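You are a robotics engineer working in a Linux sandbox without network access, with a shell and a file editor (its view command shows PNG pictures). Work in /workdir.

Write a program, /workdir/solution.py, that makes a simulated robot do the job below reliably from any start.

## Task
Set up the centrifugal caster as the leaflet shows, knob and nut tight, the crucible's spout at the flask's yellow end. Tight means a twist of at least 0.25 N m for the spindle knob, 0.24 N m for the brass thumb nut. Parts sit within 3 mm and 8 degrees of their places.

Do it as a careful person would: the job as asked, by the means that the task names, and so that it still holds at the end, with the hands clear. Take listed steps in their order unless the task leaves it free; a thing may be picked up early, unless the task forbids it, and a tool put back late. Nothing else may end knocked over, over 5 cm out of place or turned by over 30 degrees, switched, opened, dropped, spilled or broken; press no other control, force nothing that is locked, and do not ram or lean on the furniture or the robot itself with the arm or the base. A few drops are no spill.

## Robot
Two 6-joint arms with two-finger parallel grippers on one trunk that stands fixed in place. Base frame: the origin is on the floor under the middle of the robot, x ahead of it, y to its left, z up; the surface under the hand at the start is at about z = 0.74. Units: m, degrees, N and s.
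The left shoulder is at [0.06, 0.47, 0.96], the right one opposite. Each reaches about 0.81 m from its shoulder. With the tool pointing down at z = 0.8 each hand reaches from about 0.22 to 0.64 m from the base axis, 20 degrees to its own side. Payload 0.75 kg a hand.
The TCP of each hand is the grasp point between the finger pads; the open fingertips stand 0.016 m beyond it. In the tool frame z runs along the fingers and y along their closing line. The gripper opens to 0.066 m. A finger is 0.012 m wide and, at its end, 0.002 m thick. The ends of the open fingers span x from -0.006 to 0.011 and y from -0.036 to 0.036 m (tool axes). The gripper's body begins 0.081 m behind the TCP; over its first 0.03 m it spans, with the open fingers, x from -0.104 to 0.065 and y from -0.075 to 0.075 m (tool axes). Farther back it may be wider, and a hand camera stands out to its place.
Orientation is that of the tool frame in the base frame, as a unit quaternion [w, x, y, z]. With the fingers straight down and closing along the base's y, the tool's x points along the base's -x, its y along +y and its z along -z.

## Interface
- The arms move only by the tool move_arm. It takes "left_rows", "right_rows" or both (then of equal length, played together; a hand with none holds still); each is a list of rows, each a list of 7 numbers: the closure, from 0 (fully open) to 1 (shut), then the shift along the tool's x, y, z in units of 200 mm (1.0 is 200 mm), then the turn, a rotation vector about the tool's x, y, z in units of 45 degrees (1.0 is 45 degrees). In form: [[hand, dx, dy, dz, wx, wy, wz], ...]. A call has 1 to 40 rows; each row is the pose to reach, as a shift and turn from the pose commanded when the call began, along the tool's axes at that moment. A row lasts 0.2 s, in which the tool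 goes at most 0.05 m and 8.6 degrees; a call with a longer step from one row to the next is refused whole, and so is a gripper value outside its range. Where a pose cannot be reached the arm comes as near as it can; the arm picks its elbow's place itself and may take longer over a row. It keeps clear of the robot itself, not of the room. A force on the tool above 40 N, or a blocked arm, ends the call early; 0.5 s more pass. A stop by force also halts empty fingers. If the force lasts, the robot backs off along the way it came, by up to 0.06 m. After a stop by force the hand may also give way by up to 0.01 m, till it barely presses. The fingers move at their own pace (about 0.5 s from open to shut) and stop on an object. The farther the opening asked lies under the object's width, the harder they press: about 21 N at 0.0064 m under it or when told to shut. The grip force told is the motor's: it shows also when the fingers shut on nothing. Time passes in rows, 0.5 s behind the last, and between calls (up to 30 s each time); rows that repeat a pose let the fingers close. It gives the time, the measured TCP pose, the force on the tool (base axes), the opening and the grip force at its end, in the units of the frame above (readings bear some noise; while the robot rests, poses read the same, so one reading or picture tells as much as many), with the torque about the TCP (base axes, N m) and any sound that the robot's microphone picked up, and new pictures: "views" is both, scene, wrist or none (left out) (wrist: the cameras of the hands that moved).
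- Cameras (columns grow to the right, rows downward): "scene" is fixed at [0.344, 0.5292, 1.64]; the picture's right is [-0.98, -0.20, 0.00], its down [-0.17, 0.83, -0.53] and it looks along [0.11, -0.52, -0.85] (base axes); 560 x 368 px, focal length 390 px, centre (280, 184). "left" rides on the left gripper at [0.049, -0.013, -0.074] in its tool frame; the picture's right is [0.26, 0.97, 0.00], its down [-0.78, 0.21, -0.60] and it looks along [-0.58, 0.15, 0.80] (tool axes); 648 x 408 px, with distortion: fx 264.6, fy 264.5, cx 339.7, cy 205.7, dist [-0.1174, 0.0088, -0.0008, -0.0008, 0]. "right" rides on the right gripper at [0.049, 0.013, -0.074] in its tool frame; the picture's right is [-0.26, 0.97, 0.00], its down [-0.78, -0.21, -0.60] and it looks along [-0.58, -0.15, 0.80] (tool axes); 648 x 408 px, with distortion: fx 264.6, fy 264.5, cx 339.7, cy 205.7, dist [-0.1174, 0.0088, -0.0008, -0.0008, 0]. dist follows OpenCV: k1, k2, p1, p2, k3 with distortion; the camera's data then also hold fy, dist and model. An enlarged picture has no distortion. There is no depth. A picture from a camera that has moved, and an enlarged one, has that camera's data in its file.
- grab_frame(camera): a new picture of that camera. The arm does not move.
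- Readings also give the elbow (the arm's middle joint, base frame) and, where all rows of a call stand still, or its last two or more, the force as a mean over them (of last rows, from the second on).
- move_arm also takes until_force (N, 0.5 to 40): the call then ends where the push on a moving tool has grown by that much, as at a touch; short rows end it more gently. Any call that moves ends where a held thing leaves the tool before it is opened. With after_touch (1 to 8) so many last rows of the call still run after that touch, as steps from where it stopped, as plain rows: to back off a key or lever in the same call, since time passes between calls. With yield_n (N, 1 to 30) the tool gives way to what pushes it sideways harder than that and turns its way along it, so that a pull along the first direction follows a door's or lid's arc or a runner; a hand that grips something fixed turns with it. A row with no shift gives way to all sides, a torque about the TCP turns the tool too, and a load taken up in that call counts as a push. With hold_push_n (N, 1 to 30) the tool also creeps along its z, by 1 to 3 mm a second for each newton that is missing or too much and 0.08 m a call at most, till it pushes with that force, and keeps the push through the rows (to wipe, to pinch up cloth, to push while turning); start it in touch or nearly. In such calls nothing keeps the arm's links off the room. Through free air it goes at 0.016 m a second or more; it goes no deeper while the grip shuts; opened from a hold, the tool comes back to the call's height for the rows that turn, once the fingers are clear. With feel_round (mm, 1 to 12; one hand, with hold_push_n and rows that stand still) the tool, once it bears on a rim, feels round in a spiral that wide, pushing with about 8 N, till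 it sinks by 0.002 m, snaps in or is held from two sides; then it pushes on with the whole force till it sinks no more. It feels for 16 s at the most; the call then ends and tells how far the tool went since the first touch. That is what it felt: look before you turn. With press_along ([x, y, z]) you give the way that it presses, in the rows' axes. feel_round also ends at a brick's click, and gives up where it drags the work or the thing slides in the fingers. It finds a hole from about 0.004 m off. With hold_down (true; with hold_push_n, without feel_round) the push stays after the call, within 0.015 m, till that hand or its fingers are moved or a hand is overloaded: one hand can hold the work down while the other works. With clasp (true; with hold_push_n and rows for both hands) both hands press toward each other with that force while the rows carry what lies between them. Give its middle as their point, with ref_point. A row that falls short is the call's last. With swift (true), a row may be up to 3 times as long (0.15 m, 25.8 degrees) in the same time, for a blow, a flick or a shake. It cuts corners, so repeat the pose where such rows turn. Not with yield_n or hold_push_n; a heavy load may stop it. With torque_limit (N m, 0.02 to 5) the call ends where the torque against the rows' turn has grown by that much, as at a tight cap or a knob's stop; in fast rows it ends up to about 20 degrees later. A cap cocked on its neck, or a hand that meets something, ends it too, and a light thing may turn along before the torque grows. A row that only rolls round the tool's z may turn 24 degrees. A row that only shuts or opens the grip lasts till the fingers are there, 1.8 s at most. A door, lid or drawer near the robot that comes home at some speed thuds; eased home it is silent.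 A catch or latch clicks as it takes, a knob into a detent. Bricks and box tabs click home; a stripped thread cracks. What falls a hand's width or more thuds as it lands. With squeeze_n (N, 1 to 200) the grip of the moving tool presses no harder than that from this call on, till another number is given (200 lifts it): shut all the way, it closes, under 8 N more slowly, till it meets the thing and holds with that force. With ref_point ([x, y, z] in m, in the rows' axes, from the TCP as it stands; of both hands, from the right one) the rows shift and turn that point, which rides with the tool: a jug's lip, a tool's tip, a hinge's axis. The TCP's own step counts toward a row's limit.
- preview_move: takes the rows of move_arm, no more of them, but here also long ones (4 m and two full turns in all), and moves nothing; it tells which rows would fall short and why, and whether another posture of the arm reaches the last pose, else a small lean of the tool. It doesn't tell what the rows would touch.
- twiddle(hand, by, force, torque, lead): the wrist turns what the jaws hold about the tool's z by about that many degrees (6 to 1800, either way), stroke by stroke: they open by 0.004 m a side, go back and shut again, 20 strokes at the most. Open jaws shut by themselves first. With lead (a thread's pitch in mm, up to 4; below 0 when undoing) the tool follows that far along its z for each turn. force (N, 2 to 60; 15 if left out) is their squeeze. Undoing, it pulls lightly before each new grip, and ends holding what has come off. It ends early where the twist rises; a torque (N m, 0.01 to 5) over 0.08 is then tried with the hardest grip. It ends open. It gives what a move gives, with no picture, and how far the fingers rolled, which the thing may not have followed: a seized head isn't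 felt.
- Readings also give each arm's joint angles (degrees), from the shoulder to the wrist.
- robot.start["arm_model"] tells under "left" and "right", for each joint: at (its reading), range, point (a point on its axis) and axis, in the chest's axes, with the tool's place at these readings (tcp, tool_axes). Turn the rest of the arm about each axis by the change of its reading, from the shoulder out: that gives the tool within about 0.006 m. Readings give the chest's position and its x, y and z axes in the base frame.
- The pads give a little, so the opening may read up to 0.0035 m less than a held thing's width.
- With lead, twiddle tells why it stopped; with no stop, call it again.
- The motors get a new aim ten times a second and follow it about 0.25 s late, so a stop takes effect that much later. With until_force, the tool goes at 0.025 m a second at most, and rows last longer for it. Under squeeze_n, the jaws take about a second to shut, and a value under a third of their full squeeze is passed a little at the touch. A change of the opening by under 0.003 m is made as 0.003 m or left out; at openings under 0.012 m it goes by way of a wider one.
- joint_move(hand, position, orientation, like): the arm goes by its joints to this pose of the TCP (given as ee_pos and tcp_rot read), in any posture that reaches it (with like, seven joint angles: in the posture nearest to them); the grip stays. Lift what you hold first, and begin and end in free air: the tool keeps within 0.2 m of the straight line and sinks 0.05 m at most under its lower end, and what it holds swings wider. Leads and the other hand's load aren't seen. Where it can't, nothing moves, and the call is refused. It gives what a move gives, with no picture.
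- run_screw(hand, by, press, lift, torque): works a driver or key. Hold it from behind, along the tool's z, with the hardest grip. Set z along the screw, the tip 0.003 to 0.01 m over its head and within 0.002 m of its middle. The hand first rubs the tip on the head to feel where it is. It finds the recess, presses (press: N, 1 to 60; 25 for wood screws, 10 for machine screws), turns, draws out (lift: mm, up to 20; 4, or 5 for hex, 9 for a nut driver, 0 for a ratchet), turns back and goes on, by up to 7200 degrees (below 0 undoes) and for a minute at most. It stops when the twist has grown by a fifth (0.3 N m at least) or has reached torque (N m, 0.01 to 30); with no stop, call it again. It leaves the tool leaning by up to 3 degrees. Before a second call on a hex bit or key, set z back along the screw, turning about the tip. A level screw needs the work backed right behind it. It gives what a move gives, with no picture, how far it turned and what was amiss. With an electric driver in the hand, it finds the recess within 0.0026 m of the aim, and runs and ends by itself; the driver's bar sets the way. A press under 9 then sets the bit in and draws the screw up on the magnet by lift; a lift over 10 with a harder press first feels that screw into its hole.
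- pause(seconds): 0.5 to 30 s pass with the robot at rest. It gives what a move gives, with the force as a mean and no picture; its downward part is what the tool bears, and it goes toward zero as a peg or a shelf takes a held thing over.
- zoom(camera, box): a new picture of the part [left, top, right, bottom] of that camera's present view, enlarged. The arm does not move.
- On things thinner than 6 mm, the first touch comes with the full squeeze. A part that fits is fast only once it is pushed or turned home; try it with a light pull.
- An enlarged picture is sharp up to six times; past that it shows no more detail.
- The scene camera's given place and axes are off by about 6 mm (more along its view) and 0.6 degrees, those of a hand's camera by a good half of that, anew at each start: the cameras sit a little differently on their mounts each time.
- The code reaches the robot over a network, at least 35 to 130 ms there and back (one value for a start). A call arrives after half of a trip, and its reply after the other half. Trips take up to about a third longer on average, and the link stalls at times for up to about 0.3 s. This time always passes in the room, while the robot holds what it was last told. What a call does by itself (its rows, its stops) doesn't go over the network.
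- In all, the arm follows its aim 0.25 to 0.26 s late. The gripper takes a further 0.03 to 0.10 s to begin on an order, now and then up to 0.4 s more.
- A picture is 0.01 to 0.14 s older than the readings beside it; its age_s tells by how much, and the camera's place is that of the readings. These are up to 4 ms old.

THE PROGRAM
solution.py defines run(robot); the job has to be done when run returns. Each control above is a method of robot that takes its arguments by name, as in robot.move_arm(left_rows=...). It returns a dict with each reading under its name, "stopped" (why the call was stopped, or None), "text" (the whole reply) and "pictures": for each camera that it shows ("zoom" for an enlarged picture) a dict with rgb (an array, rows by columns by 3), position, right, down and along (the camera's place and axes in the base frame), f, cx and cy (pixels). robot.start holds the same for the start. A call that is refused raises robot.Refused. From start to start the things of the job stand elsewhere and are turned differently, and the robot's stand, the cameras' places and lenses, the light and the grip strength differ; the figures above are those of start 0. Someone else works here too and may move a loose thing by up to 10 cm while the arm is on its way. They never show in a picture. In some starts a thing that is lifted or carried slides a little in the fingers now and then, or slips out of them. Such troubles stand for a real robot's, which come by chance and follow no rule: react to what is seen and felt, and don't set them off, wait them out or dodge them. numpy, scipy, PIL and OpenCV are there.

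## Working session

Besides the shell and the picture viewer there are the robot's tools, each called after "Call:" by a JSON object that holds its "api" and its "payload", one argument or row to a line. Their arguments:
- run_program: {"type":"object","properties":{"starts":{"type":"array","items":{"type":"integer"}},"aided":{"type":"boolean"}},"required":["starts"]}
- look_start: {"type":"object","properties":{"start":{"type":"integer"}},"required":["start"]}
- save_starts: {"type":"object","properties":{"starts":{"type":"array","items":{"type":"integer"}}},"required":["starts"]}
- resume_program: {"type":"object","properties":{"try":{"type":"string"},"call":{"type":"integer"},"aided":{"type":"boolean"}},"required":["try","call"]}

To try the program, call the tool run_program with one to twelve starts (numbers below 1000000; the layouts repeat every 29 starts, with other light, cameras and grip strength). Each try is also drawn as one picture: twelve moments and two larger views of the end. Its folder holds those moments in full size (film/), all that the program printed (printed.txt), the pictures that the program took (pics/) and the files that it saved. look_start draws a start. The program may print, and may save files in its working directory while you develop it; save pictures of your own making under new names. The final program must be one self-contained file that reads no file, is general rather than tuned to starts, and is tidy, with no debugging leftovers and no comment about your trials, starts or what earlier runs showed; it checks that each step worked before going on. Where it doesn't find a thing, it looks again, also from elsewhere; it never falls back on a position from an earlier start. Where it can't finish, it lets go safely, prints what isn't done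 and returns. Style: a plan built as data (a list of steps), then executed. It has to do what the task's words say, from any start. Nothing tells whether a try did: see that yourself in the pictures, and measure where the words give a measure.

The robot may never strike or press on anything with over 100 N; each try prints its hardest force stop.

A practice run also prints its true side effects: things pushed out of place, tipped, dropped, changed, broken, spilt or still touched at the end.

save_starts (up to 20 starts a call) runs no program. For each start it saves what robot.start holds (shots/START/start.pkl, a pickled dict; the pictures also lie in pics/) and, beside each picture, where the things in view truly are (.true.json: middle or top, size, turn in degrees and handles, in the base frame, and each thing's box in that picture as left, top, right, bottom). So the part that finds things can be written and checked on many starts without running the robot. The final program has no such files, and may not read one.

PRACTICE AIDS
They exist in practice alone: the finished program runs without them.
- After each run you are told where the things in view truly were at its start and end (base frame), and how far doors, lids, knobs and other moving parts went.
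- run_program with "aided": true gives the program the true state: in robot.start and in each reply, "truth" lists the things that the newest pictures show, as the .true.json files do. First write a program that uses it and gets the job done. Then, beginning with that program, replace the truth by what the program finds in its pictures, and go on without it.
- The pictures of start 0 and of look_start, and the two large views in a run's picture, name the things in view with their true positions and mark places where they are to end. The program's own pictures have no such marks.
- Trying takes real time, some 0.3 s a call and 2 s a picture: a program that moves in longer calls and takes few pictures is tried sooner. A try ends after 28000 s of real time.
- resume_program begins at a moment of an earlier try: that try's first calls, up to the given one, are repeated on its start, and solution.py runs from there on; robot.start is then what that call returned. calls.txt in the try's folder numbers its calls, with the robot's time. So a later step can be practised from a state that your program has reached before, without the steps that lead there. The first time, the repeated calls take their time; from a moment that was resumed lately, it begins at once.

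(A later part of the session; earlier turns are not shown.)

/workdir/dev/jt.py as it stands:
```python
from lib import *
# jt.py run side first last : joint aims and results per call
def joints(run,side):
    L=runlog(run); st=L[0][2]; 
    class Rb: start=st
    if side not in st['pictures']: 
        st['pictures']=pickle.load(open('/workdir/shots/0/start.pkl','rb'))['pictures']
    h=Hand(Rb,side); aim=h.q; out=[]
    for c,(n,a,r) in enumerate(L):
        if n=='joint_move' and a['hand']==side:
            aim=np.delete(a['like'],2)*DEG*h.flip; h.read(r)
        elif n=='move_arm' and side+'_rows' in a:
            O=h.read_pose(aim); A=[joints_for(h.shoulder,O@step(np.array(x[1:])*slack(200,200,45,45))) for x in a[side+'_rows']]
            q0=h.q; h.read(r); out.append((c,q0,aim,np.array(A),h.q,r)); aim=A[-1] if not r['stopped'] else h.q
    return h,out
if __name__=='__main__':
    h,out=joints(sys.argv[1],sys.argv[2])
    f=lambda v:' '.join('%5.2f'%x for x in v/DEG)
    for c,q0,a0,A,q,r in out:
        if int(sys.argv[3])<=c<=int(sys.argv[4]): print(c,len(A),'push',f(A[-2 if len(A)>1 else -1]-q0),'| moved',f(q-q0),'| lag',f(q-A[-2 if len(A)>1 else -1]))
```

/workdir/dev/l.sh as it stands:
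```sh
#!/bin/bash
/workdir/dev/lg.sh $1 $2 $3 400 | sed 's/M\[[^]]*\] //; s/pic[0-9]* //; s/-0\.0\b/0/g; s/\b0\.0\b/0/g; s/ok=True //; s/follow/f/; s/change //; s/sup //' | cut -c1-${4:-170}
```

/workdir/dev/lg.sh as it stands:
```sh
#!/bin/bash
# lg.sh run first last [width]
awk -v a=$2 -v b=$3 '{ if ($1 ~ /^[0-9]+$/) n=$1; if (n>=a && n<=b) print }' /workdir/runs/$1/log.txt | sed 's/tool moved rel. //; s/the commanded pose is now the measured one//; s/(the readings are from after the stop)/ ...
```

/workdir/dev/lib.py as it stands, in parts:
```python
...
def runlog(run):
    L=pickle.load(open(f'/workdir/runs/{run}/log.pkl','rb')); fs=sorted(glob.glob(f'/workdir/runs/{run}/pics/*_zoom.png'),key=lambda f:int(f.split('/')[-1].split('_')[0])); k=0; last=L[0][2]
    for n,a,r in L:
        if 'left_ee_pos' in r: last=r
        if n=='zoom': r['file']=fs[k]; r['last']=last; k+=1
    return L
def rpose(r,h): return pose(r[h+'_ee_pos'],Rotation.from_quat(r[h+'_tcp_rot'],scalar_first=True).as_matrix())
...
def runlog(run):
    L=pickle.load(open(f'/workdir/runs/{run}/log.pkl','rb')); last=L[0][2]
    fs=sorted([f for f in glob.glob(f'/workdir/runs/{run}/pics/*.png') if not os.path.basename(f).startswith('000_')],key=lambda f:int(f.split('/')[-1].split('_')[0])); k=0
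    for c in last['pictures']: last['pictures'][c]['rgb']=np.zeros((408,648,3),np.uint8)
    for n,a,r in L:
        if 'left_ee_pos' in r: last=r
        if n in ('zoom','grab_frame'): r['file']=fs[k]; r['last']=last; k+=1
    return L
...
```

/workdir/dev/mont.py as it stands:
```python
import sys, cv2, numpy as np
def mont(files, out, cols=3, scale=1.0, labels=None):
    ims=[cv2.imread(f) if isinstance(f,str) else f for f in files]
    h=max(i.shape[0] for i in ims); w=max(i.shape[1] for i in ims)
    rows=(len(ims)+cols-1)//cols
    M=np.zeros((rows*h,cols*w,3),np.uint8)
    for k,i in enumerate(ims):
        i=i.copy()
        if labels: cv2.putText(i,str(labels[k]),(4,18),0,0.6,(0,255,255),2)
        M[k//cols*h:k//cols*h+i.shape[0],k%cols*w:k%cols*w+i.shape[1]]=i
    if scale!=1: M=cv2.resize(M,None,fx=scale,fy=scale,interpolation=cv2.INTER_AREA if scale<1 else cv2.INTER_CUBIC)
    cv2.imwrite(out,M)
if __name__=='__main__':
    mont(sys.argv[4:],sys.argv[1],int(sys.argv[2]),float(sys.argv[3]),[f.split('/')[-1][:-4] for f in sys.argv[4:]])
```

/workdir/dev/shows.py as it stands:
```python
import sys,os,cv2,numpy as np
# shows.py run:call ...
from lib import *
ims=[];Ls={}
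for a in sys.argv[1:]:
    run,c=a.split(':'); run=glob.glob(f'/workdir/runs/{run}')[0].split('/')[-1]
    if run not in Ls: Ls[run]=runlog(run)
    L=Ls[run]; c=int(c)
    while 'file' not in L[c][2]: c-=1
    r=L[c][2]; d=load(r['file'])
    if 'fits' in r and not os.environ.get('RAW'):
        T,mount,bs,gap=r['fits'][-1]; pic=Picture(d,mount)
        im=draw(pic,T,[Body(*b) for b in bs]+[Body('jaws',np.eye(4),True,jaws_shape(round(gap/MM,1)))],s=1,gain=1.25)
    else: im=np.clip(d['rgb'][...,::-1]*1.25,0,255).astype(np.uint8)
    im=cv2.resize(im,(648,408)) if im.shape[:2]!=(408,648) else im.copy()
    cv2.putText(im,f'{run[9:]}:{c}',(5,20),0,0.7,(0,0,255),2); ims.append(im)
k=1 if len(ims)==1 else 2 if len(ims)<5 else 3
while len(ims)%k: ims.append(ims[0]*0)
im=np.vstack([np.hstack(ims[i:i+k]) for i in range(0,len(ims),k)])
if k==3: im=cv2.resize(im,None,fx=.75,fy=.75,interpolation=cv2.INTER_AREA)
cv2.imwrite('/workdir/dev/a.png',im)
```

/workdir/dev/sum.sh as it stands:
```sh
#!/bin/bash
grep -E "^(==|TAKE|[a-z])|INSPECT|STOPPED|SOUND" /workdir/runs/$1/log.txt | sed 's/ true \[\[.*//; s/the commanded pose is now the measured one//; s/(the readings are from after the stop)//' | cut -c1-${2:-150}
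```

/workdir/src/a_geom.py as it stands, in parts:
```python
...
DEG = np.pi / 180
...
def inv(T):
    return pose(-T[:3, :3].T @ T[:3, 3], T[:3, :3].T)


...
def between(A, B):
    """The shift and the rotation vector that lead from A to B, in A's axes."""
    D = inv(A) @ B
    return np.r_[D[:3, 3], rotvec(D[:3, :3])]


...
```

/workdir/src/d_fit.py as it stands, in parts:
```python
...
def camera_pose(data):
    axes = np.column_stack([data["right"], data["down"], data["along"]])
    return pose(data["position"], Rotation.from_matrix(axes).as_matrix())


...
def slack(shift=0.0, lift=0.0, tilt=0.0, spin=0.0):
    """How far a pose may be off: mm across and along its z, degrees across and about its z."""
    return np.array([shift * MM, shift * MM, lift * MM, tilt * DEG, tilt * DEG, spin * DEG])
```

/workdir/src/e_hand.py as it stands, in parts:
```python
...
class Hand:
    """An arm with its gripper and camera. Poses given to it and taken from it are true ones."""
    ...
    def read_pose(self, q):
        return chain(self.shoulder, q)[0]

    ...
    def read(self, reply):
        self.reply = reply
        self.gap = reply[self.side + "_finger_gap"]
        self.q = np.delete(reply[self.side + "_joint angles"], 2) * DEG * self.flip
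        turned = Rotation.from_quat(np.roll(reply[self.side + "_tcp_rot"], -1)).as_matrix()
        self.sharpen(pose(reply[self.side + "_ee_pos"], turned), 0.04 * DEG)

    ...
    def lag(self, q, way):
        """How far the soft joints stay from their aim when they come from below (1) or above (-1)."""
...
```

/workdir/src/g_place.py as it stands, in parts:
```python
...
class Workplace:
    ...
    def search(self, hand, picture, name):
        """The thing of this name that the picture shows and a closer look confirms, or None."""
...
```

```bash
cd /workdir && dev/sum.sh 033_start72 | head -30; dev/l.sh 033_start72 95 135 190
```

```text
== DONE locate base: call 20 t=34.5
== DONE find parts: call 56 t=85.5
TAKE large weight r cost 1.5 w52 lean 12 cant 0 slant 0 at (509.7 -195.5 740.0) to (380.0 -0.0 740.0)
make room for the arm: dropped
== RECOVER: call 69 t=112.6
== DONE make room for arm: call 75 t=123.2
TAKE arm r cost 2.1 w40 lean 24 cant 0 slant 0 at (315.3 -4.1 740.0) to (509.5 -37.5 802.0)
fit the arm: the arm does not go on
== RECOVER: call 116 t=215.9
TAKE arm l cost 3.2 w40 lean 8 cant -0 slant 0 at (321.6 128.6 740.0) to (320.0 75.0 740.0)
TAKE arm r cost 3.1 w40 lean 28 cant -0 slant 0 at (321.5 81.5 739.9) to (509.5 -37.5 802.0)
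   STOPPED move_arm stopped in row 6 (right hand): the held thing left the tool; 
fit the arm: the right arm stopped: stopped in row 6 (right hand): the held thing left the tool; 
== RECOVER: call 177 t=326.4
fit the arm: the arm does not show on its seat
== RECOVER: call 197 t=344.6
fit the arm: no arm is to be seen
== RECOVER: call 358 t=643.5
  95 r rub 3.5 (0.9 2.0 6.0)->(1.1 0.4 -2.1) tilt 1.0 F(-0.9 -1.9 -1.9) gap 40.0/23.5
  96 r held arm 0.91/376 (-0.1 0 -0.2)(0 -0.4 0) at (510.5 -35.8 839.0) tilt 1.4 true [[0.504, -0.06, 0.871] y-98.0 t1 z[0.835, 0.907]]
  96 r base 0.95/150 (0 0.1 -0.2)(0 0 0)
  97 r f 4 to (506.0 -61.4 863.8) miss (2.9 1.1 4.8)(0.2 -0.5 0) F(-1.0 -0.6 -4.8) gap 40.0/23.1
  98 r held arm 0.90/378 (0 0 0)(-0.1 0 0) at (512.7 -34.9 851.4) tilt 0.6 true [[0.506, -0.059, 0.884] y-98.0 t0 z[0.85, 0.918]]
  98 r base 0.90/165 (0 -0.1 -0.4)(0 0 0)
  99 r rub 4.5 (3.2 2.6 10.5)->(0.5 0.8 -1.9) tilt 0.8 F(-3.2 -2.0 -4.9) gap 40.0/23.2
  100 r held arm 0.92/376 (0 0 0)(0 -0.1 -0.1) at (509.9 -35.1 838.9) tilt 1.1 true [[0.503, -0.059, 0.872] y-98.0 t1 z[0.837, 0.907]]
  100 r base 0.94/156 (0.1 0.1 -0.1)(0 0 0)
  101 r f 4 to (506.0 -61.4 863.8) miss (0.5 0.1 1.7)(0.3 -0.2 -0.3) F(-2.7 -2.9 -6.3) gap 40.0/23.5
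  102 r held arm 0.94/378 (0 0 0)(0 0 0) at (510.4 -35.9 848.2) tilt 0.4 true [[0.504, -0.06, 0.881] y-98.0 t0 z[0.848, 0.915]]
  102 r base 0.94/155 (-0.2 0 -0.3)(0 0 0)
  103 r rub 3.5 (0.8 1.6 7.4)->(0.8 0.8 -1.8) tilt 1.3 F(-4.1 -3.0 -6.4) gap 40.0/22.9
  104 r held arm 0.94/375 (0 0 0)(0.1 -0.1 -0.1) at (510.1 -35.7 838.8) tilt 1.5 true [[0.503, -0.06, 0.872] y-98.0 t1 z[0.836, 0.908]]
  104 r base 0.94/159 (0.1 0.3 0.5)(0 -0.1 0)
  105 r f 3 to (506.0 -61.4 863.8) miss (2.5 1.7 6.1)(0.5 -0.6 0) F(6.3 4.6 -3.0) gap 40.0/23.3
  106 r held arm 0.91/378 (0 0 0)(-0.1 0 0.1) at (512.3 -34.5 852.6) tilt 0.8 true [[0.506, -0.059, 0.886] y-98.0 t1 z[0.851, 0.92]]
  106 r base 0.92/167 (0.1 -0.1 -0.2)(0 0 0)
  107 r rub 6.0 (2.9 2.9 11.9)->(1.3 0.2 -1.5) tilt 1.3 F(-0.8 -0.6 -5.7) gap 40.0/23.2
  108 r held arm 0.93/359 (-0.7 0 -1.2)(0.3 -3.2 -0.2) at (510.9 -35.8 840.8) tilt 4.3 true [[0.503, -0.062, 0.873] y-98.0 t4 z[0.828, 0.917]]
  108 r base 0.93/158 (-0.1 -0.1 0)(0 0 0)
  109 r f 3 to (506.1 -60.6 863.7) miss (2.7 1.6 8.5)(0.6 -0.8 -0.2) F(1.4 1.2 -3.7) gap 40.0/22.7
  110 r held arm 0.94/369 (0 0 0)(-0.1 0 0) at (512.7 -34.6 854.9) tilt 1.1 true [[0.506, -0.059, 0.888] y-98.0 t1 z[0.853, 0.923]]
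  110 r base 0.91/170 (-0.1 0 0)(0 0 0)
  111 r rub 4.0 (3.2 2.9 14.4)->(0.5 1.5 -1.9) tilt 1.7 F(3.9 3.8 -4.3) gap 40.0/22.6
  112 r held arm 0.90/368 (0 0 0)(0 0 0) at (510.2 -34.9 839.0) tilt 1.9 true [[0.503, -0.059, 0.872] y-98.0 t2 z[0.835, 0.909]]
  112 r base 0.93/156 (0 0.1 0.1)(0 0 0)
  113 r f 4 to (506.1 -60.6 863.7) miss (2.3 1.3 6.2)(0.5 -0.7 -0.2) F(6.6 4.8 -2.8) gap 40.0/23.5
  114 r held arm 0.90/367 (0 0 0)(-0.1 0 0) at (512.1 -34.7 852.5) tilt 0.9 true [[0.505, -0.059, 0.886] y-98.0 t1 z[0.851, 0.921]]
  114 r base 0.95/170 (0.1 -0.1 0.1)(0 0 0)
  115 r rub 8.0 (2.8 2.7 12.1)->(1.7 1.5 -1.2) tilt 1.8 F(0.7 0.2 -6.3) gap 40.0/22.6
  116 r held arm 0.92/365 (-0.2 -0.1 -0.3)(0.1 -0.8 0.1) at (510.7 -34.8 839.8) tilt 2.5 true [[0.503, -0.06, 0.872] y-98.0 t2 z[0.834, 0.911]]
  116 r base 0.94/157 (0.3 0 0.1)(0 0 0)
fit the arm: the arm does not go on
== RECOVER: call 116 t=215.9
  117 r f 7 to (507.5 -57.8 917.6) miss (-0.1 -0.6 -1.6)(-0.1 0 0.1) F(-4.1 -4.5 -8.5) gap 40.0/22.4
  118 r f 1 to (507.4 -58.4 916.0) miss (-0.1 0.4 1.2)(0 -0.1 0.1) F(2.8 2.5 -4.4) gap 40.0/23.2
  119 r f 14 to (313.9 102.6 777.7) miss (0.9 1.3 -0.7)(0.1 0 0) F(1.2 2.2 -6.2) gap 40.0/22.9
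  120 r held arm 0.90/468 (0 0 0.1)(0.2 0.2 -0.1) at (321.3 127.2 759.5) tilt 0.4 true [[0.313, 0.107, 0.797] y-105.0 t0 z[0.763, 0.831]]
  121 r f 6 to (314.0 102.5 755.7) miss (0.6 0.7 1.1)(0.1 -0.2 -0.1) F(0.5 0 -5.4) gap 40.0/23.3
  122 r grip 50 F(-0.8 -1.3 -1.6) gap 50.0/0.1
  123 r f 4 to (314.9 104.4 788.9) miss (-0.5 -1.3 -2.4)(-0.2 0.1 -0.3) F(2.6 7.2 -0.7) gap 50.0/0.1
  124 r arm 0.87/377 (-0.6 -2.0 2.0)(0.1 -0.1 0.1)
TAKE arm l cost 3.2 w40 lean 8 cant -0 slant 0 at (321.6 128.6 740.0) to (320.0 75.0 740.0)
  125 l grip 54 F(0.3 0.8 0.3) gap 54.0/0.1
  126 r f 22 to (280.0 -420.0 1060.0) miss (-2.3 0.3 0.1)(0 0.2 -0.1) F(3.5 1.1 2.3) gap 50.0/0
  127 l f 23 to (314.8 103.4 817.0) miss (-1.4 -1.3 -0.2)(0 0.1 0.2) F(0.2 -1.4 0) gap 54.0/0
  128 l arm 0.51/427 (-2.3 -4.1 1.7)(0 0 -0.2)
  129 l f 4 to (317.4 107.0 781.0) miss (-0.8 -0.3 0.4)(-0.1 0 -0.1) F(-0.4 0.5 -0.4) gap 54.0/0.2
  130 l arm 0.69/426 (1.1 3.7 -1.7)(0.1 0 0.2)
  131 l f 2 to (316.3 103.2 761.1) miss (-1.4 0.4 0.4)(0.3 0 0.1) F(-0.9 1.1 0) gap 54.0/0
  132 l arm 0.73/435 (0 -0.3 0.4)(-0.1 0 0.1)
  133 l f 2 to (316.4 103.2 757.1) miss (-0.4 0.2 -0.1)(0.1 0.1 -0.1) F(0.7 -0.8 -0.2) gap 54.0/0
  134 l grip 0 F(-0.2 1.5 -0.5) gap 40.0/22.7
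  135 l f 3 to (316.0 103.3 779.0) miss (0.4 -1.1 -0.7)(-0.2 0 -0.1) F(0.4 -0.6 -6.0) gap 40.0/23.4
```

```bash
cd /workdir && dev/l.sh 033_start72 84 96 190; cd dev && python3 shows.py 033_start72:96 033_start72:100 033_start72:108 033_start72:116
```

```text
  84 r f 2 to (325.1 -24.9 758.2) miss (0 -0.9 -0.8)(0 0.1 0.1) F(1.0 2.1 -1.5) gap 54.0/0
  85 r grip 0 F(1.1 1.5 0.1) gap 40.0/23.3
  86 r f 3 to (325.2 -25.8 779.4) miss (0.8 1.0 -1.9)(0.1 -0.2 -0.1) F(0.8 0.7 -6.3) gap 40.0/22.6
  87 r held arm 0.91/436 (1.5 0 -0.4)(0.1 -0.2 -0.1) at (322.8 0.5 759.9) tilt 0.5 true [[0.32, -0.023, 0.793] y-82.0 t0 z[0.759, 0.827]]
  88 r f 1 to (325.8 -23.6 797.6) miss (1.8 -0.1 -0.7)(0.1 -0.3 -0.3) F(-0.8 -1.9 -5.7) gap 40.0/23.0
  89 r f 10 to (447.7 -105.5 887.8) miss (2.5 1.3 2.9)(0.3 -0.3 -0.1) F(0.7 -1.0 -4.3) gap 40.0/23.2
  90 r held arm 0.93/427 (0 0 0)(-0.1 0 0.1) at (454.1 -78.8 873.5) tilt 0.5 true [[0.446, -0.103, 0.904] y-98.0 t0 z[0.871, 0.938]]
  90 r base 0.96/112 (-1.1 -0.7 -1.4)(-0.2 0.1 0.3)
  91 r f 6 to (483.6 -78.4 874.8) miss (0.8 -0.5 0)(0 0 -0.3) F(0.3 0.2 -5.6) gap 40.0/23.3
  92 r held arm 0.92/395 (0 0 -0.1)(-0.1 0 0.1) at (488.2 -53.7 857.2) tilt 0.1 true [[0.482, -0.077, 0.891] y-98.0 t0 z[0.857, 0.924]]
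  92 r base 0.89/117 (0.7 0.2 0.9)(0.1 -0.1 0)
  93 r f 8 to (506.0 -61.5 864.8) miss (0.8 0.5 -0.2)(0 -0.3 0.1) F(4.5 3.1 -5.0) gap 40.0/23.1
  94 r held arm 0.92/380 (0 0 0)(-0.1 0 0) at (510.4 -35.9 846.8) tilt 0.3 true [[0.504, -0.059, 0.879] y-98.0 t0 z[0.846, 0.913]]
  94 r base 0.94/156 (-0.1 0.4 -0.3)(0 0 0)
  95 r rub 3.5 (0.9 2.0 6.0)->(1.1 0.4 -2.1) tilt 1.0 F(-0.9 -1.9 -1.9) gap 40.0/23.5
  96 r held arm 0.91/376 (-0.1 0 -0.2)(0 -0.4 0) at (510.5 -35.8 839.0) tilt 1.4 true [[0.504, -0.06, 0.871] y-98.0 t1 z[0.835, 0.907]]
  96 r base 0.95/150 (0 0.1 -0.2)(0 0 0)
```

View /workdir/dev/a.png

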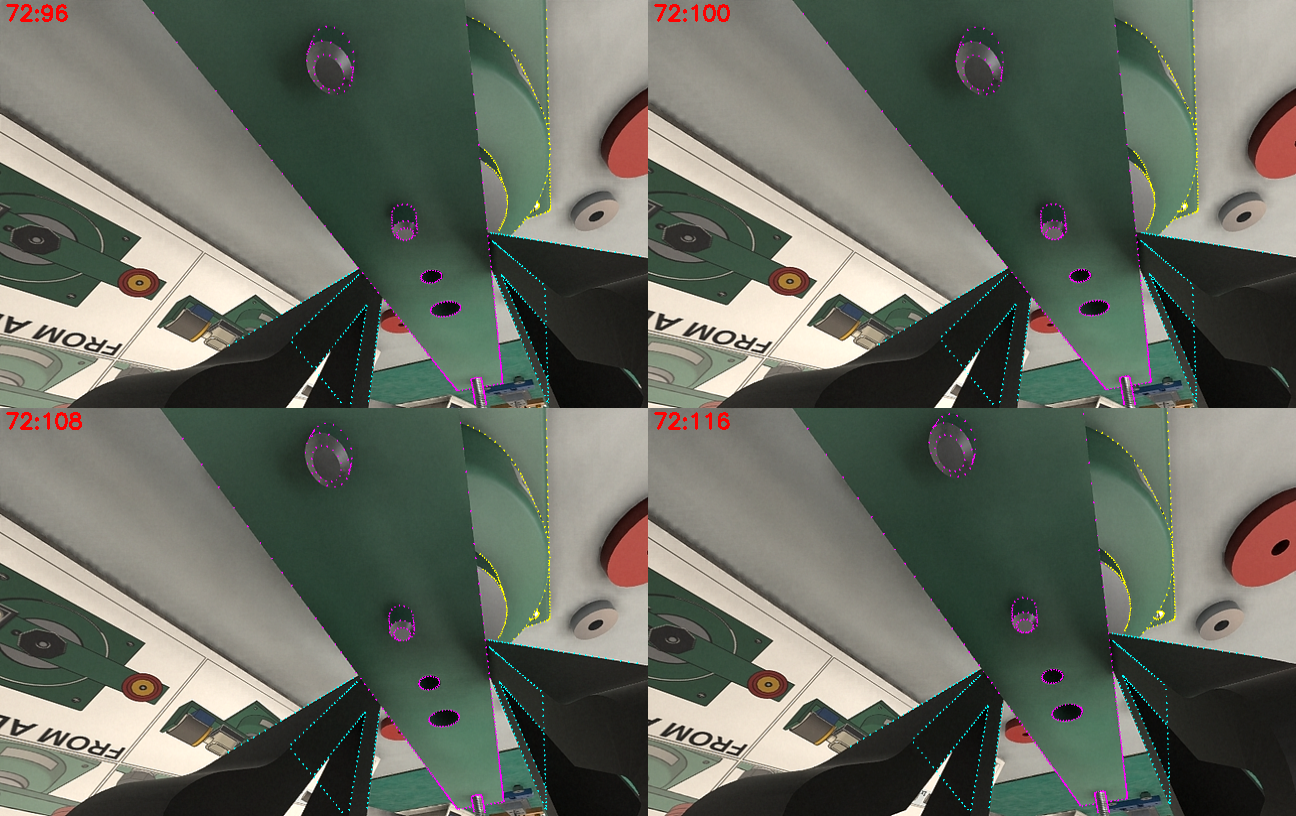

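```bash
cd /workdir/dev && cat t50.py; python3 t50.py 033_start72:right:93,95,97,99,101,103,105,107 2>&1 | tail -30
```

```text
from jt import *
for a in sys.argv[1:]:
  run,side,*cs=a.split(':')
  h,out=joints(run,side)
  for c,q0,a0,A,q,r in out:
    if str(c) in cs:
        print(run,c,'q0',(q0/DEG).round(1),'end',(q/DEG).round(1),'last aim',(A[-1]/DEG).round(1),'effort',round(h.effort(q,0),2)); print(' q1',(A[:,1]/DEG).round(0),'\n q2',(A[:,2]/DEG).round(0)); print('  ',[l for l in r['text'].split('\n') if 'reach' in l or 'short' in l])
```

```bash
cd /workdir/dev && cat jt.py; cat > t59.py <<'E'
from jt import *
run,side,*cs=sys.argv[1].split(':')
h,out=joints(run,side)
h.load=0.55
for c,q0,a0,A,q,r in out:
    if int(cs[0])<=c<=int(cs[1]):
        print(c,len(A),'q',(q/DEG).round(2),'q-aim',((q-A[-1])/DEG).round(2),'q-aim[-2]',((q-A[max(-len(A),-2)])/DEG).round(2),'sag',(h.lag(q,0)/DEG).round(2))
E
python3 t59.py 033_start72:right:86:116
```

```text
from lib import *
# jt.py run side first last : joint aims and results per call
def joints(run,side):
    L=runlog(run); st=L[0][2]; 
    class Rb: start=st
    if side not in st['pictures']: 
        st['pictures']=pickle.load(open('/workdir/shots/0/start.pkl','rb'))['pictures']
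    h=Hand(Rb,side); aim=h.q; out=[]
    for c,(n,a,r) in enumerate(L):
        if n=='joint_move' and a['hand']==side:
            aim=np.delete(a['like'],2)*DEG*h.flip; h.read(r)
        elif n=='move_arm' and side+'_rows' in a:
            O=h.read_pose(aim); A=[joints_for(h.shoulder,O@step(np.array(x[1:])*slack(200,200,45,45))) for x in a[side+'_rows']]
            q0=h.q; h.read(r); out.append((c,q0,aim,np.array(A),h.q,r)); aim=A[-1] if not r['stopped'] else h.q
    return h,out
if __name__=='__main__':
    h,out=joints(sys.argv[1],sys.argv[2])
    f=lambda v:' '.join('%5.2f'%x for x in v/DEG)
    for c,q0,a0,A,q,r in out:
        if int(sys.argv[3])<=c<=int(sys.argv[4]): print(c,len(A),'push',f(A[-2 if len(A)>1 else -1]-q0),'| moved',f(q-q0),'| lag',f(q-A[-2 if len(A)>1 else -1]))
86 5 q [ 52.81  38.01  94.04  27.1   36.3  -66.9 ] q-aim [ 0.05  2.22  0.74 -0.08 -0.21 -0.24] q-aim[-2] [ 0.05  3.63  0.29  0.07 -0.41 -0.44] sag [ 0.    1.99  0.74 -0.29  0.19  0.  ]
88 3 q [ 52.85  35.77  93.72  25.21  38.12 -64.57] q-aim [-0.07  1.98  0.94 -0.33 -0.21 -0.02] q-aim[-2] [-0.07  3.39  1.39 -0.18 -0.41 -0.22] sag [ 0.    2.    0.77 -0.29  0.22  0.  ]
89 12 q [ 37.    29.29  84.62  18.91  52.94 -55.61] q-aim [-0.06  2.02  0.45 -0.3   0.26 -0.01] q-aim[-2] [ 0.08  3.49  0.9  -0.15  0.06 -0.21] sag [ 0.    2.07  0.88 -0.34  0.27  0.  ]
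91 8 q [ 37.    38.83  70.49  17.61  57.22 -53.1 ] q-aim [-0.09  2.21  0.9  -0.33  0.16  0.11] q-aim[-2] [-0.06  0.64  1.35 -0.18 -0.04 -0.09] sag [ 0.    2.26  0.91 -0.34  0.29  0.  ]
93 10 q [ 37.19  45.97  59.42  16.51  60.92 -51.68] q-aim [-0.    2.44  0.74 -0.46  0.1  -0.11] q-aim[-2] [-0.11  0.82  1.19 -0.31 -0.1  -0.31] sag [ 0.    2.38  0.92 -0.34  0.3   0.  ]
95 39 q [ 37.12  45.82  61.55  17.2   58.23 -52.58] q-aim [-0.06  2.1   0.42 -0.28  0.06  0.02] q-aim[-2] [-0.06  2.1   0.35  0.15  0.9  -1.08] sag [ 0.    2.37  0.92 -0.34  0.31  0.  ]
97 6 q [ 37.18  46.02  58.39  16.01  61.71 -51.18] q-aim [-0.08  2.41 -0.09 -0.49  0.57  0.  ] q-aim[-2] [-0.11  4.    0.36 -0.34  0.37 -0.2 ] sag [ 0.    2.39  0.93 -0.34  0.31  0.  ]
99 39 q [ 37.36  45.87  61.12  16.41  58.72 -51.89] q-aim [ 0.08  2.11  0.27 -0.62  0.26  0.4 ] q-aim[-2] [ 0.08  2.11  0.18 -0.07  1.33 -1.02] sag [ 0.    2.37  0.92 -0.33  0.31  0.  ]
101 6 q [ 37.21  45.73  59.41  16.2   61.23 -51.03] q-aim [-0.06  2.11  1.08 -0.22 -0.11  0.05] q-aim[-2] [ 0.08  3.7   1.53 -0.07 -0.31 -0.15] sag [ 0.    2.38  0.92 -0.34  0.3   0.  ]
103 39 q [ 37.29  45.59  61.73  16.74  58.02 -52.37] q-aim [-0.    2.09  0.36 -0.34  0.13  0.1 ] q-aim[-2] [-0.    2.09  0.29  0.08  0.97 -1.  ] sag [ 0.    2.37  0.92 -0.33  0.32  0.  ]
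105 5 q [ 37.22  45.79  58.54  16.04  61.64 -51.08] q-aim [-0.05  2.16  0.19 -0.3   0.3  -0.04] q-aim[-2] [ 0.09  3.76  0.64 -0.15  0.1  -0.24] sag [ 0.    2.39  0.93 -0.34  0.31  0.  ]
107 39 q [ 37.31  45.62  61.59  16.36  58.23 -52.06] q-aim [-0.    2.08  0.26 -0.61  0.23  0.3 ] q-aim[-2] [-0.    2.08  0.14  0.12  1.67 -1.59] sag [ 0.    2.37  0.92 -0.33  0.32  0.  ]
109 5 q [ 38.01  47.34  54.29  12.72  65.83 -47.9 ] q-aim [-0.04  1.82  0.44 -0.35  0.05  0.12] q-aim[-2] [-0.18  3.43  0.89 -0.2  -0.15 -0.08] sag [ 0.    2.41  0.92 -0.28  0.29  0.  ]
111 39 q [ 38.12  47.17  58.    13.31  61.7  -49.4 ] q-aim [ 0.05  2.08  0.48 -0.24 -0.12 -0.16] q-aim[-2] [ 0.05  2.08  0.41  0.3   0.79 -1.42] sag [ 0.    2.4   0.92 -0.28  0.3   0.  ]
113 6 q [ 38.04  47.41  54.6   12.61  65.53 -47.93] q-aim [-0.02  1.96  0.58 -0.38 -0.07  0.12] q-aim[-2] [ 0.12  3.56  1.03 -0.23 -0.27 -0.08] sag [ 0.    2.41  0.92 -0.28  0.29  0.  ]
115 39 q [ 38.16  47.16  57.91  13.02  61.61 -48.85] q-aim [ 0.07  2.    0.52 -0.44 -0.39  0.32] q-aim[-2] [ 0.07  2.    0.39  0.63  1.44 -2.2 ] sag [ 0.    2.4   0.92 -0.27  0.3   0.  ]
```

```bash
cd /workdir/dev && cat > t60.py <<'E'
import glob,re,sys,collections
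S=collections.defaultdict(list)
for pat in sys.argv[1:]:
  for f in sorted(glob.glob(f'/workdir/runs/{pat}_start*/log.txt')):
    cur=None; rubs=[]
    def flush():
        if cur and rubs: S[cur].append((f.split('/')[-2],list(rubs)))
    for l in open(f):
        m=re.match(r'TAKE (.*?) [lr] cost',l)
        if m: flush(); cur=m.group(1); rubs=[]
        m=re.search(r' rub ([\d.]+) \((.*?)\)->\((.*?)\)',l)
        if m: rubs.append((float(m.group(2).split()[2]),float(m.group(3).split()[2])))
    flush()
for k,v in S.items():
    print(k,sorted(collections.Counter(len(r) for _,r in v).items()))
for r,x in S['arm']: print(r,' '.join(f'{a:.0f}>{b:.1f}' for a,b in x))
E
python3 t60.py 030 031 032 033
```

```text
arm [(2, 13), (3, 11), (4, 4), (5, 2), (6, 2), (9, 1)]
collar [(1, 29)]
knob [(1, 22), (2, 1)]
large weight [(1, 45), (2, 1)]
small weight [(1, 21)]
nut [(1, 18), (2, 2), (3, 1)]
cradle [(1, 17), (2, 1), (3, 1), (4, 1)]
carriage [(1, 19), (2, 1)]
flask [(1, 1)]
crucible [(1, 1)]
030_start40 4>-3.3 9>-5.3 1>-4.3 -0>-2.5
030_start41 7>-4.5 5>-4.4
030_start42 8>-8.2 2>-7.1
030_start43 7>-4.6 5>-5.1
030_start44 8>-6.4 5>-3.6 10>-5.1
030_start45 8>-6.3 3>-4.2 0>-2.6
030_start49 7>-4.0 5>-5.1 0>-4.9
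030_start52 6>-5.8 4>-7.5
030_start55 7>-1.5 4>-4.0 0>-0.6 6>-3.3
030_start66 6>-8.1 2>-8.0
031_start42 6>-5.5 2>-5.8
031_start47 6>-7.6 6>-4.5 0>-2.1 0>-1.4
031_start49 7>-4.3 5>-4.9 0>-2.7
031_start51 4>-4.6 6>-5.0 -0>-2.6
031_start53 6>-5.2 3>-3.9 0>-3.6
031_start54 8>-6.4 5>-5.5
031_start56 7>-5.5 2>-7.3
031_start57 6>-5.1 6>-4.8 -0>-5.4
031_start60 7>-5.8 6>-6.3
031_start61 6>-2.4 14>-2.4 14>-1.7 16>-2.0 19>-2.5 0>-5.1 3>1.5 -0>-4.2 0>0.0
031_start62 5>-6.2 6>-4.2
032_start11 7>-6.3 4>-5.2
032_start13 8>-6.1 0>-6.9 2>-6.2 0>-3.2
032_start17 1>-4.6 0>-5.9 5>-5.3 -0>-2.6 -0>-4.1
032_start40 6>-6.6 3>2.4 14>-6.9
032_start42 7>-5.9 6>-5.7
032_start46 5>-5.0 5>-7.1
033_start63 8>-5.2 -0>-6.7 6>-4.4
033_start64 8>-3.3 0>-16.4 7>-5.2
033_start67 8>-4.7 9>-2.0 6>-2.9 -0>-2.4 5>-4.8 0>-0.8
033_start71 6>-4.3 6>-5.1 -0>-5.9 4>-5.3 -0>-4.5
033_start72 6>-2.1 10>-1.9 7>-1.8 12>-1.5 14>-1.9 12>-1.2
033_start72 7>-3.6 11>-2.6 7>-2.1
```

```bash
cd /workdir && dev/l.sh 033_start72 158 182 190
```

```text
  158 r f 13 to (449.6 -103.7 888.6) miss (2.2 -0.8 1.1)(0 -0.3 -0.1) F(-1.6 -1.4 -5.4) gap 40.0/22.7
  159 r held arm 0.91/425 (0 0 0)(0.1 0 -0.1) at (452.0 -78.8 871.0) tilt 0.5 true [[0.447, -0.103, 0.904] y-90.0 t0 z[0.87, 0.937]]
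  159 r base 0.98/121 (-0.3 -0.3 -0.3)(-0.1 -0.1 0.2)
  160 r f 6 to (486.4 -77.9 875.7) miss (1.3 0.1 1.7)(0.1 -0.4 0) F(-2.4 -1.7 -5.5) gap 40.0/22.8
  161 r held arm 0.92/395 (0 0.1 0)(0.1 -0.1 -0.2) at (488.0 -51.6 859.4) tilt 0.8 true [[0.483, -0.076, 0.892] y-90.0 t0 z[0.858, 0.926]]
  161 r base 0.86/88 (0.2 -0.1 0.2)(0 0.1 -0.1)
  162 r f 8 to (509.5 -61.8 865.7) miss (1.1 0.3 0.7)(0.1 -0.1 -0.2) F(-5.5 -2.8 -6.7) gap 40.0/23.1
  163 r held arm 0.92/381 (0.1 -0.1 0)(-0.1 0 0.1) at (510.6 -35.9 847.9) tilt 0.1 true [[0.506, -0.06, 0.881] y-90.0 t0 z[0.847, 0.914]]
  163 r base 0.95/133 (-0.4 -0.1 -0.5)(0 0 0)
  164 r rub 3.5 (0.8 1.5 6.9)->(0.4 -0.3 -3.6) tilt 0.9 F(1.0 0.9 -5.5) gap 40.0/22.9
  165 r held arm 0.94/355 (-1.4 0 -1.5)(0.1 -4.7 0.1) at (509.8 -35.9 839.2) tilt 5.3 true [[0.505, -0.063, 0.871] y-90.0 t5 z[0.823, 0.918]]
  165 r base 0.95/131 (0.3 0.1 0.1)(0 -0.1 0)
  166 r f 4 to (509.4 -60.9 864.6) miss (-0.3 1.1 4.9)(0.5 -0.4 0.2) F(3.6 3.0 -3.7) gap 40.0/23.7
  167 r held arm 0.93/372 (0.1 0 0.1)(0 0.1 0) at (509.3 -34.9 851.1) tilt 0.6 true [[0.505, -0.059, 0.885] y-90.0 t0 z[0.851, 0.919]]
  167 r base 0.96/144 (-0.2 0 0)(0 0 0)
  168 r rub 4.5 (-0.4 2.6 10.6)->(-0.7 1.6 -2.6) tilt 1.6 F(0.5 0.3 -4.3) gap 40.0/23.6
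  169 r held arm 0.94/282 (-1.6 0 -1.0)(0.1 -8.0 0) at (509.1 -33.3 839.8) tilt 9.2 true [[0.504, -0.062, 0.87] y-90.0 t9 z[0.812, 0.929]]
  169 r base 0.95/158 (-0.1 -0.4 0.8)(0 -0.1 0)
  170 r f 4 to (509.4 -59.4 866.4) miss (0.5 1.3 4.6)(0.2 -0.3 0.1) F(-1.2 -0.5 -4.0) gap 40.0/23.0
  171 r held arm 0.91/348 (0.9 0.1 2.5)(-0.3 -0.1 0.1) at (510.0 -34.8 847.9) tilt 0.5 true [[0.507, -0.059, 0.881] y-90.0 t0 z[0.847, 0.915]]
  171 r base 0.92/153 (0.3 0 0)(0 0 -0.1)
  172 r rub 3.5 (0.9 2.7 7.4)->(1.0 -0.1 -2.1) tilt 0.3 F(-6.1 -5.2 -5.7) gap 40.0/22.9
  173 r held arm 0.91/324 (-0.1 0 -0.2)(-0.1 -0.4 0.1) at (510.7 -36.2 838.7) tilt 0.7 true [[0.506, -0.06, 0.872] y-91.0 t1 z[0.838, 0.906]]
  173 r base 0.94/140 (-0.2 -0.1 0.9)(0 -0.1 0)
  174 r f 3 to (509.3 -58.9 869.1) miss (0.4 0.5 -1.1)(0.2 -0.2 0.1) F(0.1 0.1 -5.2) gap 40.0/22.5
  175 r held arm 0.93/329 (0 0 0)(0.1 0 0) at (509.8 -35.7 845.1) tilt 0.5 true [[0.506, -0.059, 0.877] y-90.0 t0 z[0.844, 0.911]]
  175 r base 0.95/148 (0.3 -0.1 0)(0 -0.1 0)
   STOPPED move_arm stopped in row 6 (right hand): the held thing left the tool; 
fit the arm: the right arm stopped: stopped in row 6 (right hand): the held thing left the tool; 
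  177 r grip 50 F(-2.3 -2.6 -1.0) gap 49.7/0.1
== RECOVER: call 177 t=326.4
  178 l grip 62 F(0.5 0.2 0.1) gap 61.9/0.1
  179 r grip 62 F(-0.1 -0.9 -0.5) gap 61.9/0
  180 r f 7 to (507.4 -58.8 927.1) miss (0.2 1.1 9.1)(0.5 -0.7 0.1) F(-4.7 -3.1 -3.4) gap 61.9/0
  181 JUMP
  182 r f 5 to (507.2 -58.4 958.0) miss (-0.2 -0.2 -2.9)(-0.4 0.3 0.1) F(0.2 -0.4 -0.3) gap 61.9/0
```

```bash
cd /workdir/dev && cat > t61.py <<'E'
from lib import *
for f in sorted(glob.glob('/workdir/runs/03[13]_start*')):
    run=f.split('/')[-1]; L=runlog(run); st=L[0][2]; out=run
    for side in ('left','right'):
        class Rb: start=st
        h=Hand(Rb,side); D=[]; E=[]
        for n,a,r in L[1:]:
            if n=='zoom' and a['camera']==side:
                C=camera_pose(r['pictures']['zoom']); h.read(r['last'])
                D.append(between(h.read_pose(h.q),C@inv(h.told_mount))); E.append(between(h.read_pose(h.q),rpose(r['last'],side)))
        D=np.array(D)/slack(1,1,1,1); E=np.array(E)/slack(1,1,1,1)
        if len(D): out+=f' | {side[0]} {np.median(D,0).round(2)} sd {D.std(0)[:3].round(1)}'
    print(out)
E
python3 t61.py
```

```text
031_start42 | l [ 0.1   0.2  -0.03  0.    0.02  0.01] sd [0.5 0.2 0.3] | r [-1.8   0.08 -0.13  0.05 -0.04 -0.01] sd [0.7 0.6 0.3]
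031_start46 | l [-0.11  0.05 -0.24  0.   -0.02 -0.01] sd [0.4 0.5 0.3] | r [-0.13  0.38 -0.21  0.   -0.01 -0.03] sd [0.4 0.4 0.2]
031_start47 | l [-0.38 -0.37 -0.52 -0.12  0.02  0.03] sd [0.3 0.3 0.3] | r [1.05 0.91 0.04 0.1  0.12 0.  ] sd [0.6 0.6 0.3]
031_start49 | l [-0.16 -0.38 -0.06 -0.03  0.    0.06] sd [0.5 0.3 0.4] | r [-0.67 -0.02 -0.36  0.04 -0.    0.03] sd [0.6 0.6 0.3]
031_start51 | l [-0.29  0.64 -0.23 -0.   -0.06 -0.02] sd [0.2 0.3 0.7] | r [-0.02 -1.13  0.04 -0.02  0.07 -0.01] sd [0.6 0.6 0.2]
031_start53 | l [-0.16  0.25  0.13  0.06 -0.02 -0.04] sd [0.2 0.2 0.3] | r [-0.54 -0.43  0.15  0.02 -0.06 -0.01] sd [0.6 0.4 0.2]
031_start54 | l [ 0.25  0.28 -0.15 -0.04  0.03  0.  ] sd [0.4 0.3 0.2] | r [-0.56 -0.58  0.22  0.1  -0.01 -0.07] sd [0.5 0.4 0.2]
031_start56 | l [-0.18 -0.19 -0.09  0.   -0.04 -0.05] sd [0.3 0.4 0.2] | r [-0.38  0.3  -0.34 -0.01 -0.02 -0.  ] sd [0.6 0.8 0.3]
031_start57 | l [-0.55  0.02  0.15 -0.02  0.03 -0.03] sd [0.4 0.2 0.3] | r [ 0.1   0.31  0.16 -0.01 -0.03  0.  ] sd [0.2 0.3 0.2]
031_start60 | l [-0.25 -0.03  0.08 -0.01  0.02  0.02] sd [0.2 0.3 0.3] | r [ 0.84 -0.49 -0.21  0.08 -0.01 -0.04] sd [0.4 0.6 0.3]
031_start61 | l [-0.53  0.29  0.33 -0.08  0.06  0.  ] sd [0.3 0.3 0.2] | r [ 0.67 -0.32 -0.08 -0.01  0.05 -0.01] sd [0.4 0.5 0.2]
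031_start62 | l [-0.06 -0.3  -0.02 -0.07 -0.02 -0.  ] sd [0.4 0.4 0.2] | r [-1.04  1.36 -0.07 -0.02  0.05 -0.04] sd [0.4 0.4 0.2]
033_start63 | l [-0.25 -0.89 -0.28  0.08 -0.04  0.01] sd [0.4 0.5 0.2] | r [-0.14  0.88 -0.59 -0.03 -0.03 -0.  ] sd [0.3 0.6 0.2]
033_start64 | l [ 0.32 -0.33 -0.07  0.01 -0.04  0.08] sd [0.5 0.4 0.3] | r [ 0.03  0.16 -0.19  0.02  0.02  0.02] sd [0.4 0.3 0.1]
033_start65 | l [-0.14 -0.37 -0.12  0.05 -0.07  0.04] sd [0.4 0.2 0.2] | r [-0.09  0.06  0.01 -0.03 -0.01  0.04] sd [0.3 0.4 0.3]
033_start67 | l [ 0.04 -0.18 -0.18 -0.08  0.01 -0.01] sd [0.4 0.5 0.3] | r [-1.01  1.15 -0.12 -0.03  0.05  0.03] sd [0.5 0.8 0.2]
033_start69 | l [-0.2   0.03 -0.42  0.05  0.03 -0.03] sd [0.2 0.1 0.5] | r [-0.51  0.17  0.06  0.01  0.02  0.03] sd [0.2 0.4 0.1]
033_start70 | l [ 0.21 -0.05 -0.32  0.04  0.02 -0.05] sd [0.2 0.2 0.4] | r [-0.62  0.68 -0.18 -0.05  0.01  0.09] sd [0.5 0.5 0.2]
033_start71 | l [-0.59 -0.01 -0.16  0.03 -0.02 -0.06] sd [0.6 0.6 0.2] | r [ 0.47  0.5  -0.4  -0.03 -0.06 -0.01] sd [0.5 0.4 0.2]
033_start72 | l [ 0.27  0.14  0.07 -0.04  0.01  0.02] sd [0.4 0.2 0.2] | r [-1.25  0.01  0.14  0.02 -0.03 -0.04] sd [0.7 0.3 0.2]
```

```bash
cd /workdir/dev && cat > t62.py <<'E'
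from lib import *
for run in ('033_start72','031_start42','031_start62'):
    L=runlog(run); st=L[0][2]; side='right'
    class Rb: start=st
    h=Hand(Rb,side); M=inv(rpose(st,side))@camera_pose(st['pictures'][side]); k=0
    print(run,st['chest position'],st['chest axes'], st['pictures'][side].get('age_s'))
    def rawq(r): return np.delete(r[side+"_joint angles"],2)*DEG*h.flip
    print(' start joints->ee',(between(h.read_pose(rawq(st)),rpose(st,side))/slack(1,1,1,1)).round(2))
    for c,(n,a,r) in enumerate(L):
        if n=='zoom' and a['camera']==side:
            k+=1
            if k%(6 if '72' in run else 14): continue
            C=camera_pose(r['pictures']['zoom']); l=r['last']
            print(c,'joints->ee',(between(h.read_pose(rawq(l)),rpose(l,side))/slack(1,1,1,1)).round(2),'ee->cam',(between(rpose(l,side),C@inv(M))/slack(1,1,1,1)).round(2),l['chest position'],l['chest axes'][0])
E
python3 t62.py
```

```text
033_start72 [-0.0, -0.0001, 0.96] [[1.0, 0.0, 0.0], [0.0, 1.0, 0.0], [0.0, 0.0, 1.0]] 0.031
 start joints->ee [ 0.62  0.19  0.43 -0.05  0.01 -0.01]
47 joints->ee [ 0.12 -0.54  0.19 -0.03  0.04  0.06] ee->cam [-0.    0.14  0.06 -0.01 -0.07 -0.04] [-0.0, -0.0001, 0.96] [1.0, 0.0, 0.0]
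62 joints->ee [ 0.08 -0.01 -0.26 -0.11 -0.01  0.19] ee->cam [-0.64  0.14  0.1   0.04 -0.18 -0.09] [-0.0, -0.0001, 0.96] [1.0, 0.0, 0.0]
90 joints->ee [ 0.15  0.2  -0.05 -0.12  0.01 -0.01] ee->cam [-1.37 -0.19  0.25  0.03 -0.1  -0.01] [0.0001, -0.0001, 0.96] [1.0, 0.0, -0.0001]
102 joints->ee [-0.17  0.23 -0.62  0.01 -0.11 -0.12] ee->cam [-1.49 -0.27  0.44 -0.03 -0.    0.05] [0.0001, -0.0001, 0.96] [1.0, 0.0, -0.0001]
114 joints->ee [-0.53  0.4  -0.92  0.02 -0.13 -0.14] ee->cam [-1.31 -0.08  0.65 -0.05 -0.01  0.04] [0.0001, -0.0001, 0.96] [1.0, 0.0, -0.0001]
151 joints->ee [-0.54 -0.51 -0.8   0.07 -0.12  0.06] ee->cam [-1.45 -0.02  0.56 -0.07 -0.09 -0.09] [-0.0, -0.0001, 0.96] [1.0, 0.0, 0.0]
167 joints->ee [-0.06  0.07 -0.52  0.02 -0.18  0.05] ee->cam [-1.35 -0.32  0.52 -0.04  0.06 -0.04] [0.0001, -0.0001, 0.96] [1.0, 0.0, -0.0001]
184 joints->ee [-0.38  0.19  0.24 -0.05 -0.07 -0.12] ee->cam [-1.28 -0.25  0.08 -0.01 -0.06  0.05] [-0.0, -0.0001, 0.96] [1.0, 0.0, 0.0]
192 joints->ee [-0.36  0.26 -0.85  0.04 -0.08 -0.05] ee->cam [-1.28 -0.21  0.7  -0.05 -0.08  0.02] [-0.0, -0.0001, 0.96] [1.0, 0.0, 0.0]
203 joints->ee [-0.37  0.58 -0.48 -0.08 -0.01  0.04] ee->cam [-1.53 -0.32  0.33  0.02 -0.1  -0.1 ] [-0.0, -0.0001, 0.96] [1.0, 0.0, 0.0]
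211 joints->ee [-0.46  0.15 -0.35  0.03 -0.09 -0.04] ee->cam [-1.22 -0.13  0.31  0.   -0.05 -0.04] [-0.0, -0.0001, 0.96] [1.0, 0.0, 0.0]
220 joints->ee [ 0.14 -0.14 -0.03 -0.01  0.07  0.04] ee->cam [ 0.32  0.2   0.14 -0.04 -0.1  -0.05] [-0.0, -0.0001, 0.96] [1.0, 0.0, 0.0]
230 joints->ee [ 0.05 -0.14  0.   -0.04 -0.01  0.04] ee->cam [-0.31  0.27 -0.44 -0.04 -0.08  0.01] [-0.0, -0.0001, 0.96] [1.0, 0.0, 0.0]
302 joints->ee [ 0.56 -0.07 -0.58 -0.05  0.01 -0.07] ee->cam [ 0.05  0.54  0.26 -0.06 -0.1   0.01] [-0.0, -0.0001, 0.96] [1.0, 0.0, 0.0]
325 joints->ee [ 0.13  0.26 -0.27 -0.03 -0.08 -0.  ] ee->cam [ 0.05  0.26  0.14 -0.02 -0.09 -0.01] [-0.0, -0.0001, 0.96] [1.0, 0.0, 0.0]
373 joints->ee [ 0.04  0.01 -0.26 -0.1  -0.08  0.02] ee->cam [ 0.53  0.47  0.21  0.   -0.07 -0.08] [-0.0, -0.0001, 0.96] [1.0, 0.0, 0.0]
417 joints->ee [ 0.35 -0.23 -0.05 -0.03 -0.02  0.03] ee->cam [ 0.11  0.21  0.15 -0.05 -0.07 -0.02] [-0.0, -0.0001, 0.96] [1.0, 0.0, 0.0]
031_start42 [0.0001, -0.0, 0.9599] [[1.0, 0.0, 0.0], [0.0, 1.0, 0.0], [0.0, 0.0, 1.0]] 0.03
 start joints->ee [-0.12 -0.56  0.21  0.1  -0.03  0.1 ]
617 joints->ee [ 0.23  0.14 -0.14 -0.07 -0.1   0.15] ee->cam [-1.8   0.24 -0.75 -0.01  0.04 -0.05] [0.0001, -0.0, 0.9599] [1.0, 0.0, 0.0]
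653 joints->ee [ 0.33 -0.56 -0.02  0.07 -0.    0.15] ee->cam [-0.32 -0.85 -0.53  0.02 -0.01 -0.06] [0.0001, -0.0, 0.9599] [1.0, 0.0, 0.0]
695 joints->ee [-0.16 -0.1  -0.53  0.01 -0.04  0.04] ee->cam [-1.87  0.05  0.06  0.08 -0.09 -0.01] [0.0001, -0.0, 0.9599] [1.0, 0.0, 0.0]
725 joints->ee [-0.66  0.31 -0.8   0.16 -0.14  0.08] ee->cam [-1.91 -0.26  0.39 -0.03 -0.03 -0.01] [0.0001, -0.0, 0.9599] [1.0, 0.0, 0.0]
758 joints->ee [ 0.29  0.67  0.19  0.04 -0.04  0.03] ee->cam [-1.95 -0.29  0.15 -0.07 -0.05  0.  ] [0.0001, -0.0, 0.9599] [1.0, 0.0, 0.0]
031_start62 [0.0001, -0.0, 0.96] [[1.0, 0.0, 0.0], [0.0, 1.0, 0.0], [0.0, 0.0, 1.0]] 0.032
 start joints->ee [ 0.29 -0.35 -0.06 -0.07 -0.02 -0.03]
103 joints->ee [-0.18  0.67  0.25 -0.06  0.04  0.04] ee->cam [-0.91  0.75  0.05 -0.13  0.01 -0.11] [0.0002, -0.0, 0.96] [1.0, 0.0, -0.0001]
574 joints->ee [-0.12  0.2  -0.69 -0.01 -0.04  0.02] ee->cam [-0.97  1.12  0.01 -0.05  0.01 -0.11] [0.0002, -0.0, 0.96] [1.0, 0.0, -0.0001]
606 joints->ee [ 0.21  0.41  0.06  0.01 -0.11 -0.  ] ee->cam [-1.22  1.16 -0.14 -0.16  0.1  -0.04] [0.0001, -0.0, 0.96] [1.0, 0.0, 0.0]
640 joints->ee [-0.05  0.43 -0.08 -0.02  0.01  0.04] ee->cam [-1.05  1.16  0.26 -0.14  0.01 -0.08] [0.0001, -0.0, 0.96] [1.0, 0.0, 0.0]
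674 joints->ee [ 0.79  0.34  0.19 -0.    0.07  0.1 ] ee->cam [-1.27  1.21  0.04 -0.16 -0.04 -0.09] [0.0001, -0.0, 0.96] [1.0, 0.0, 0.0]
```

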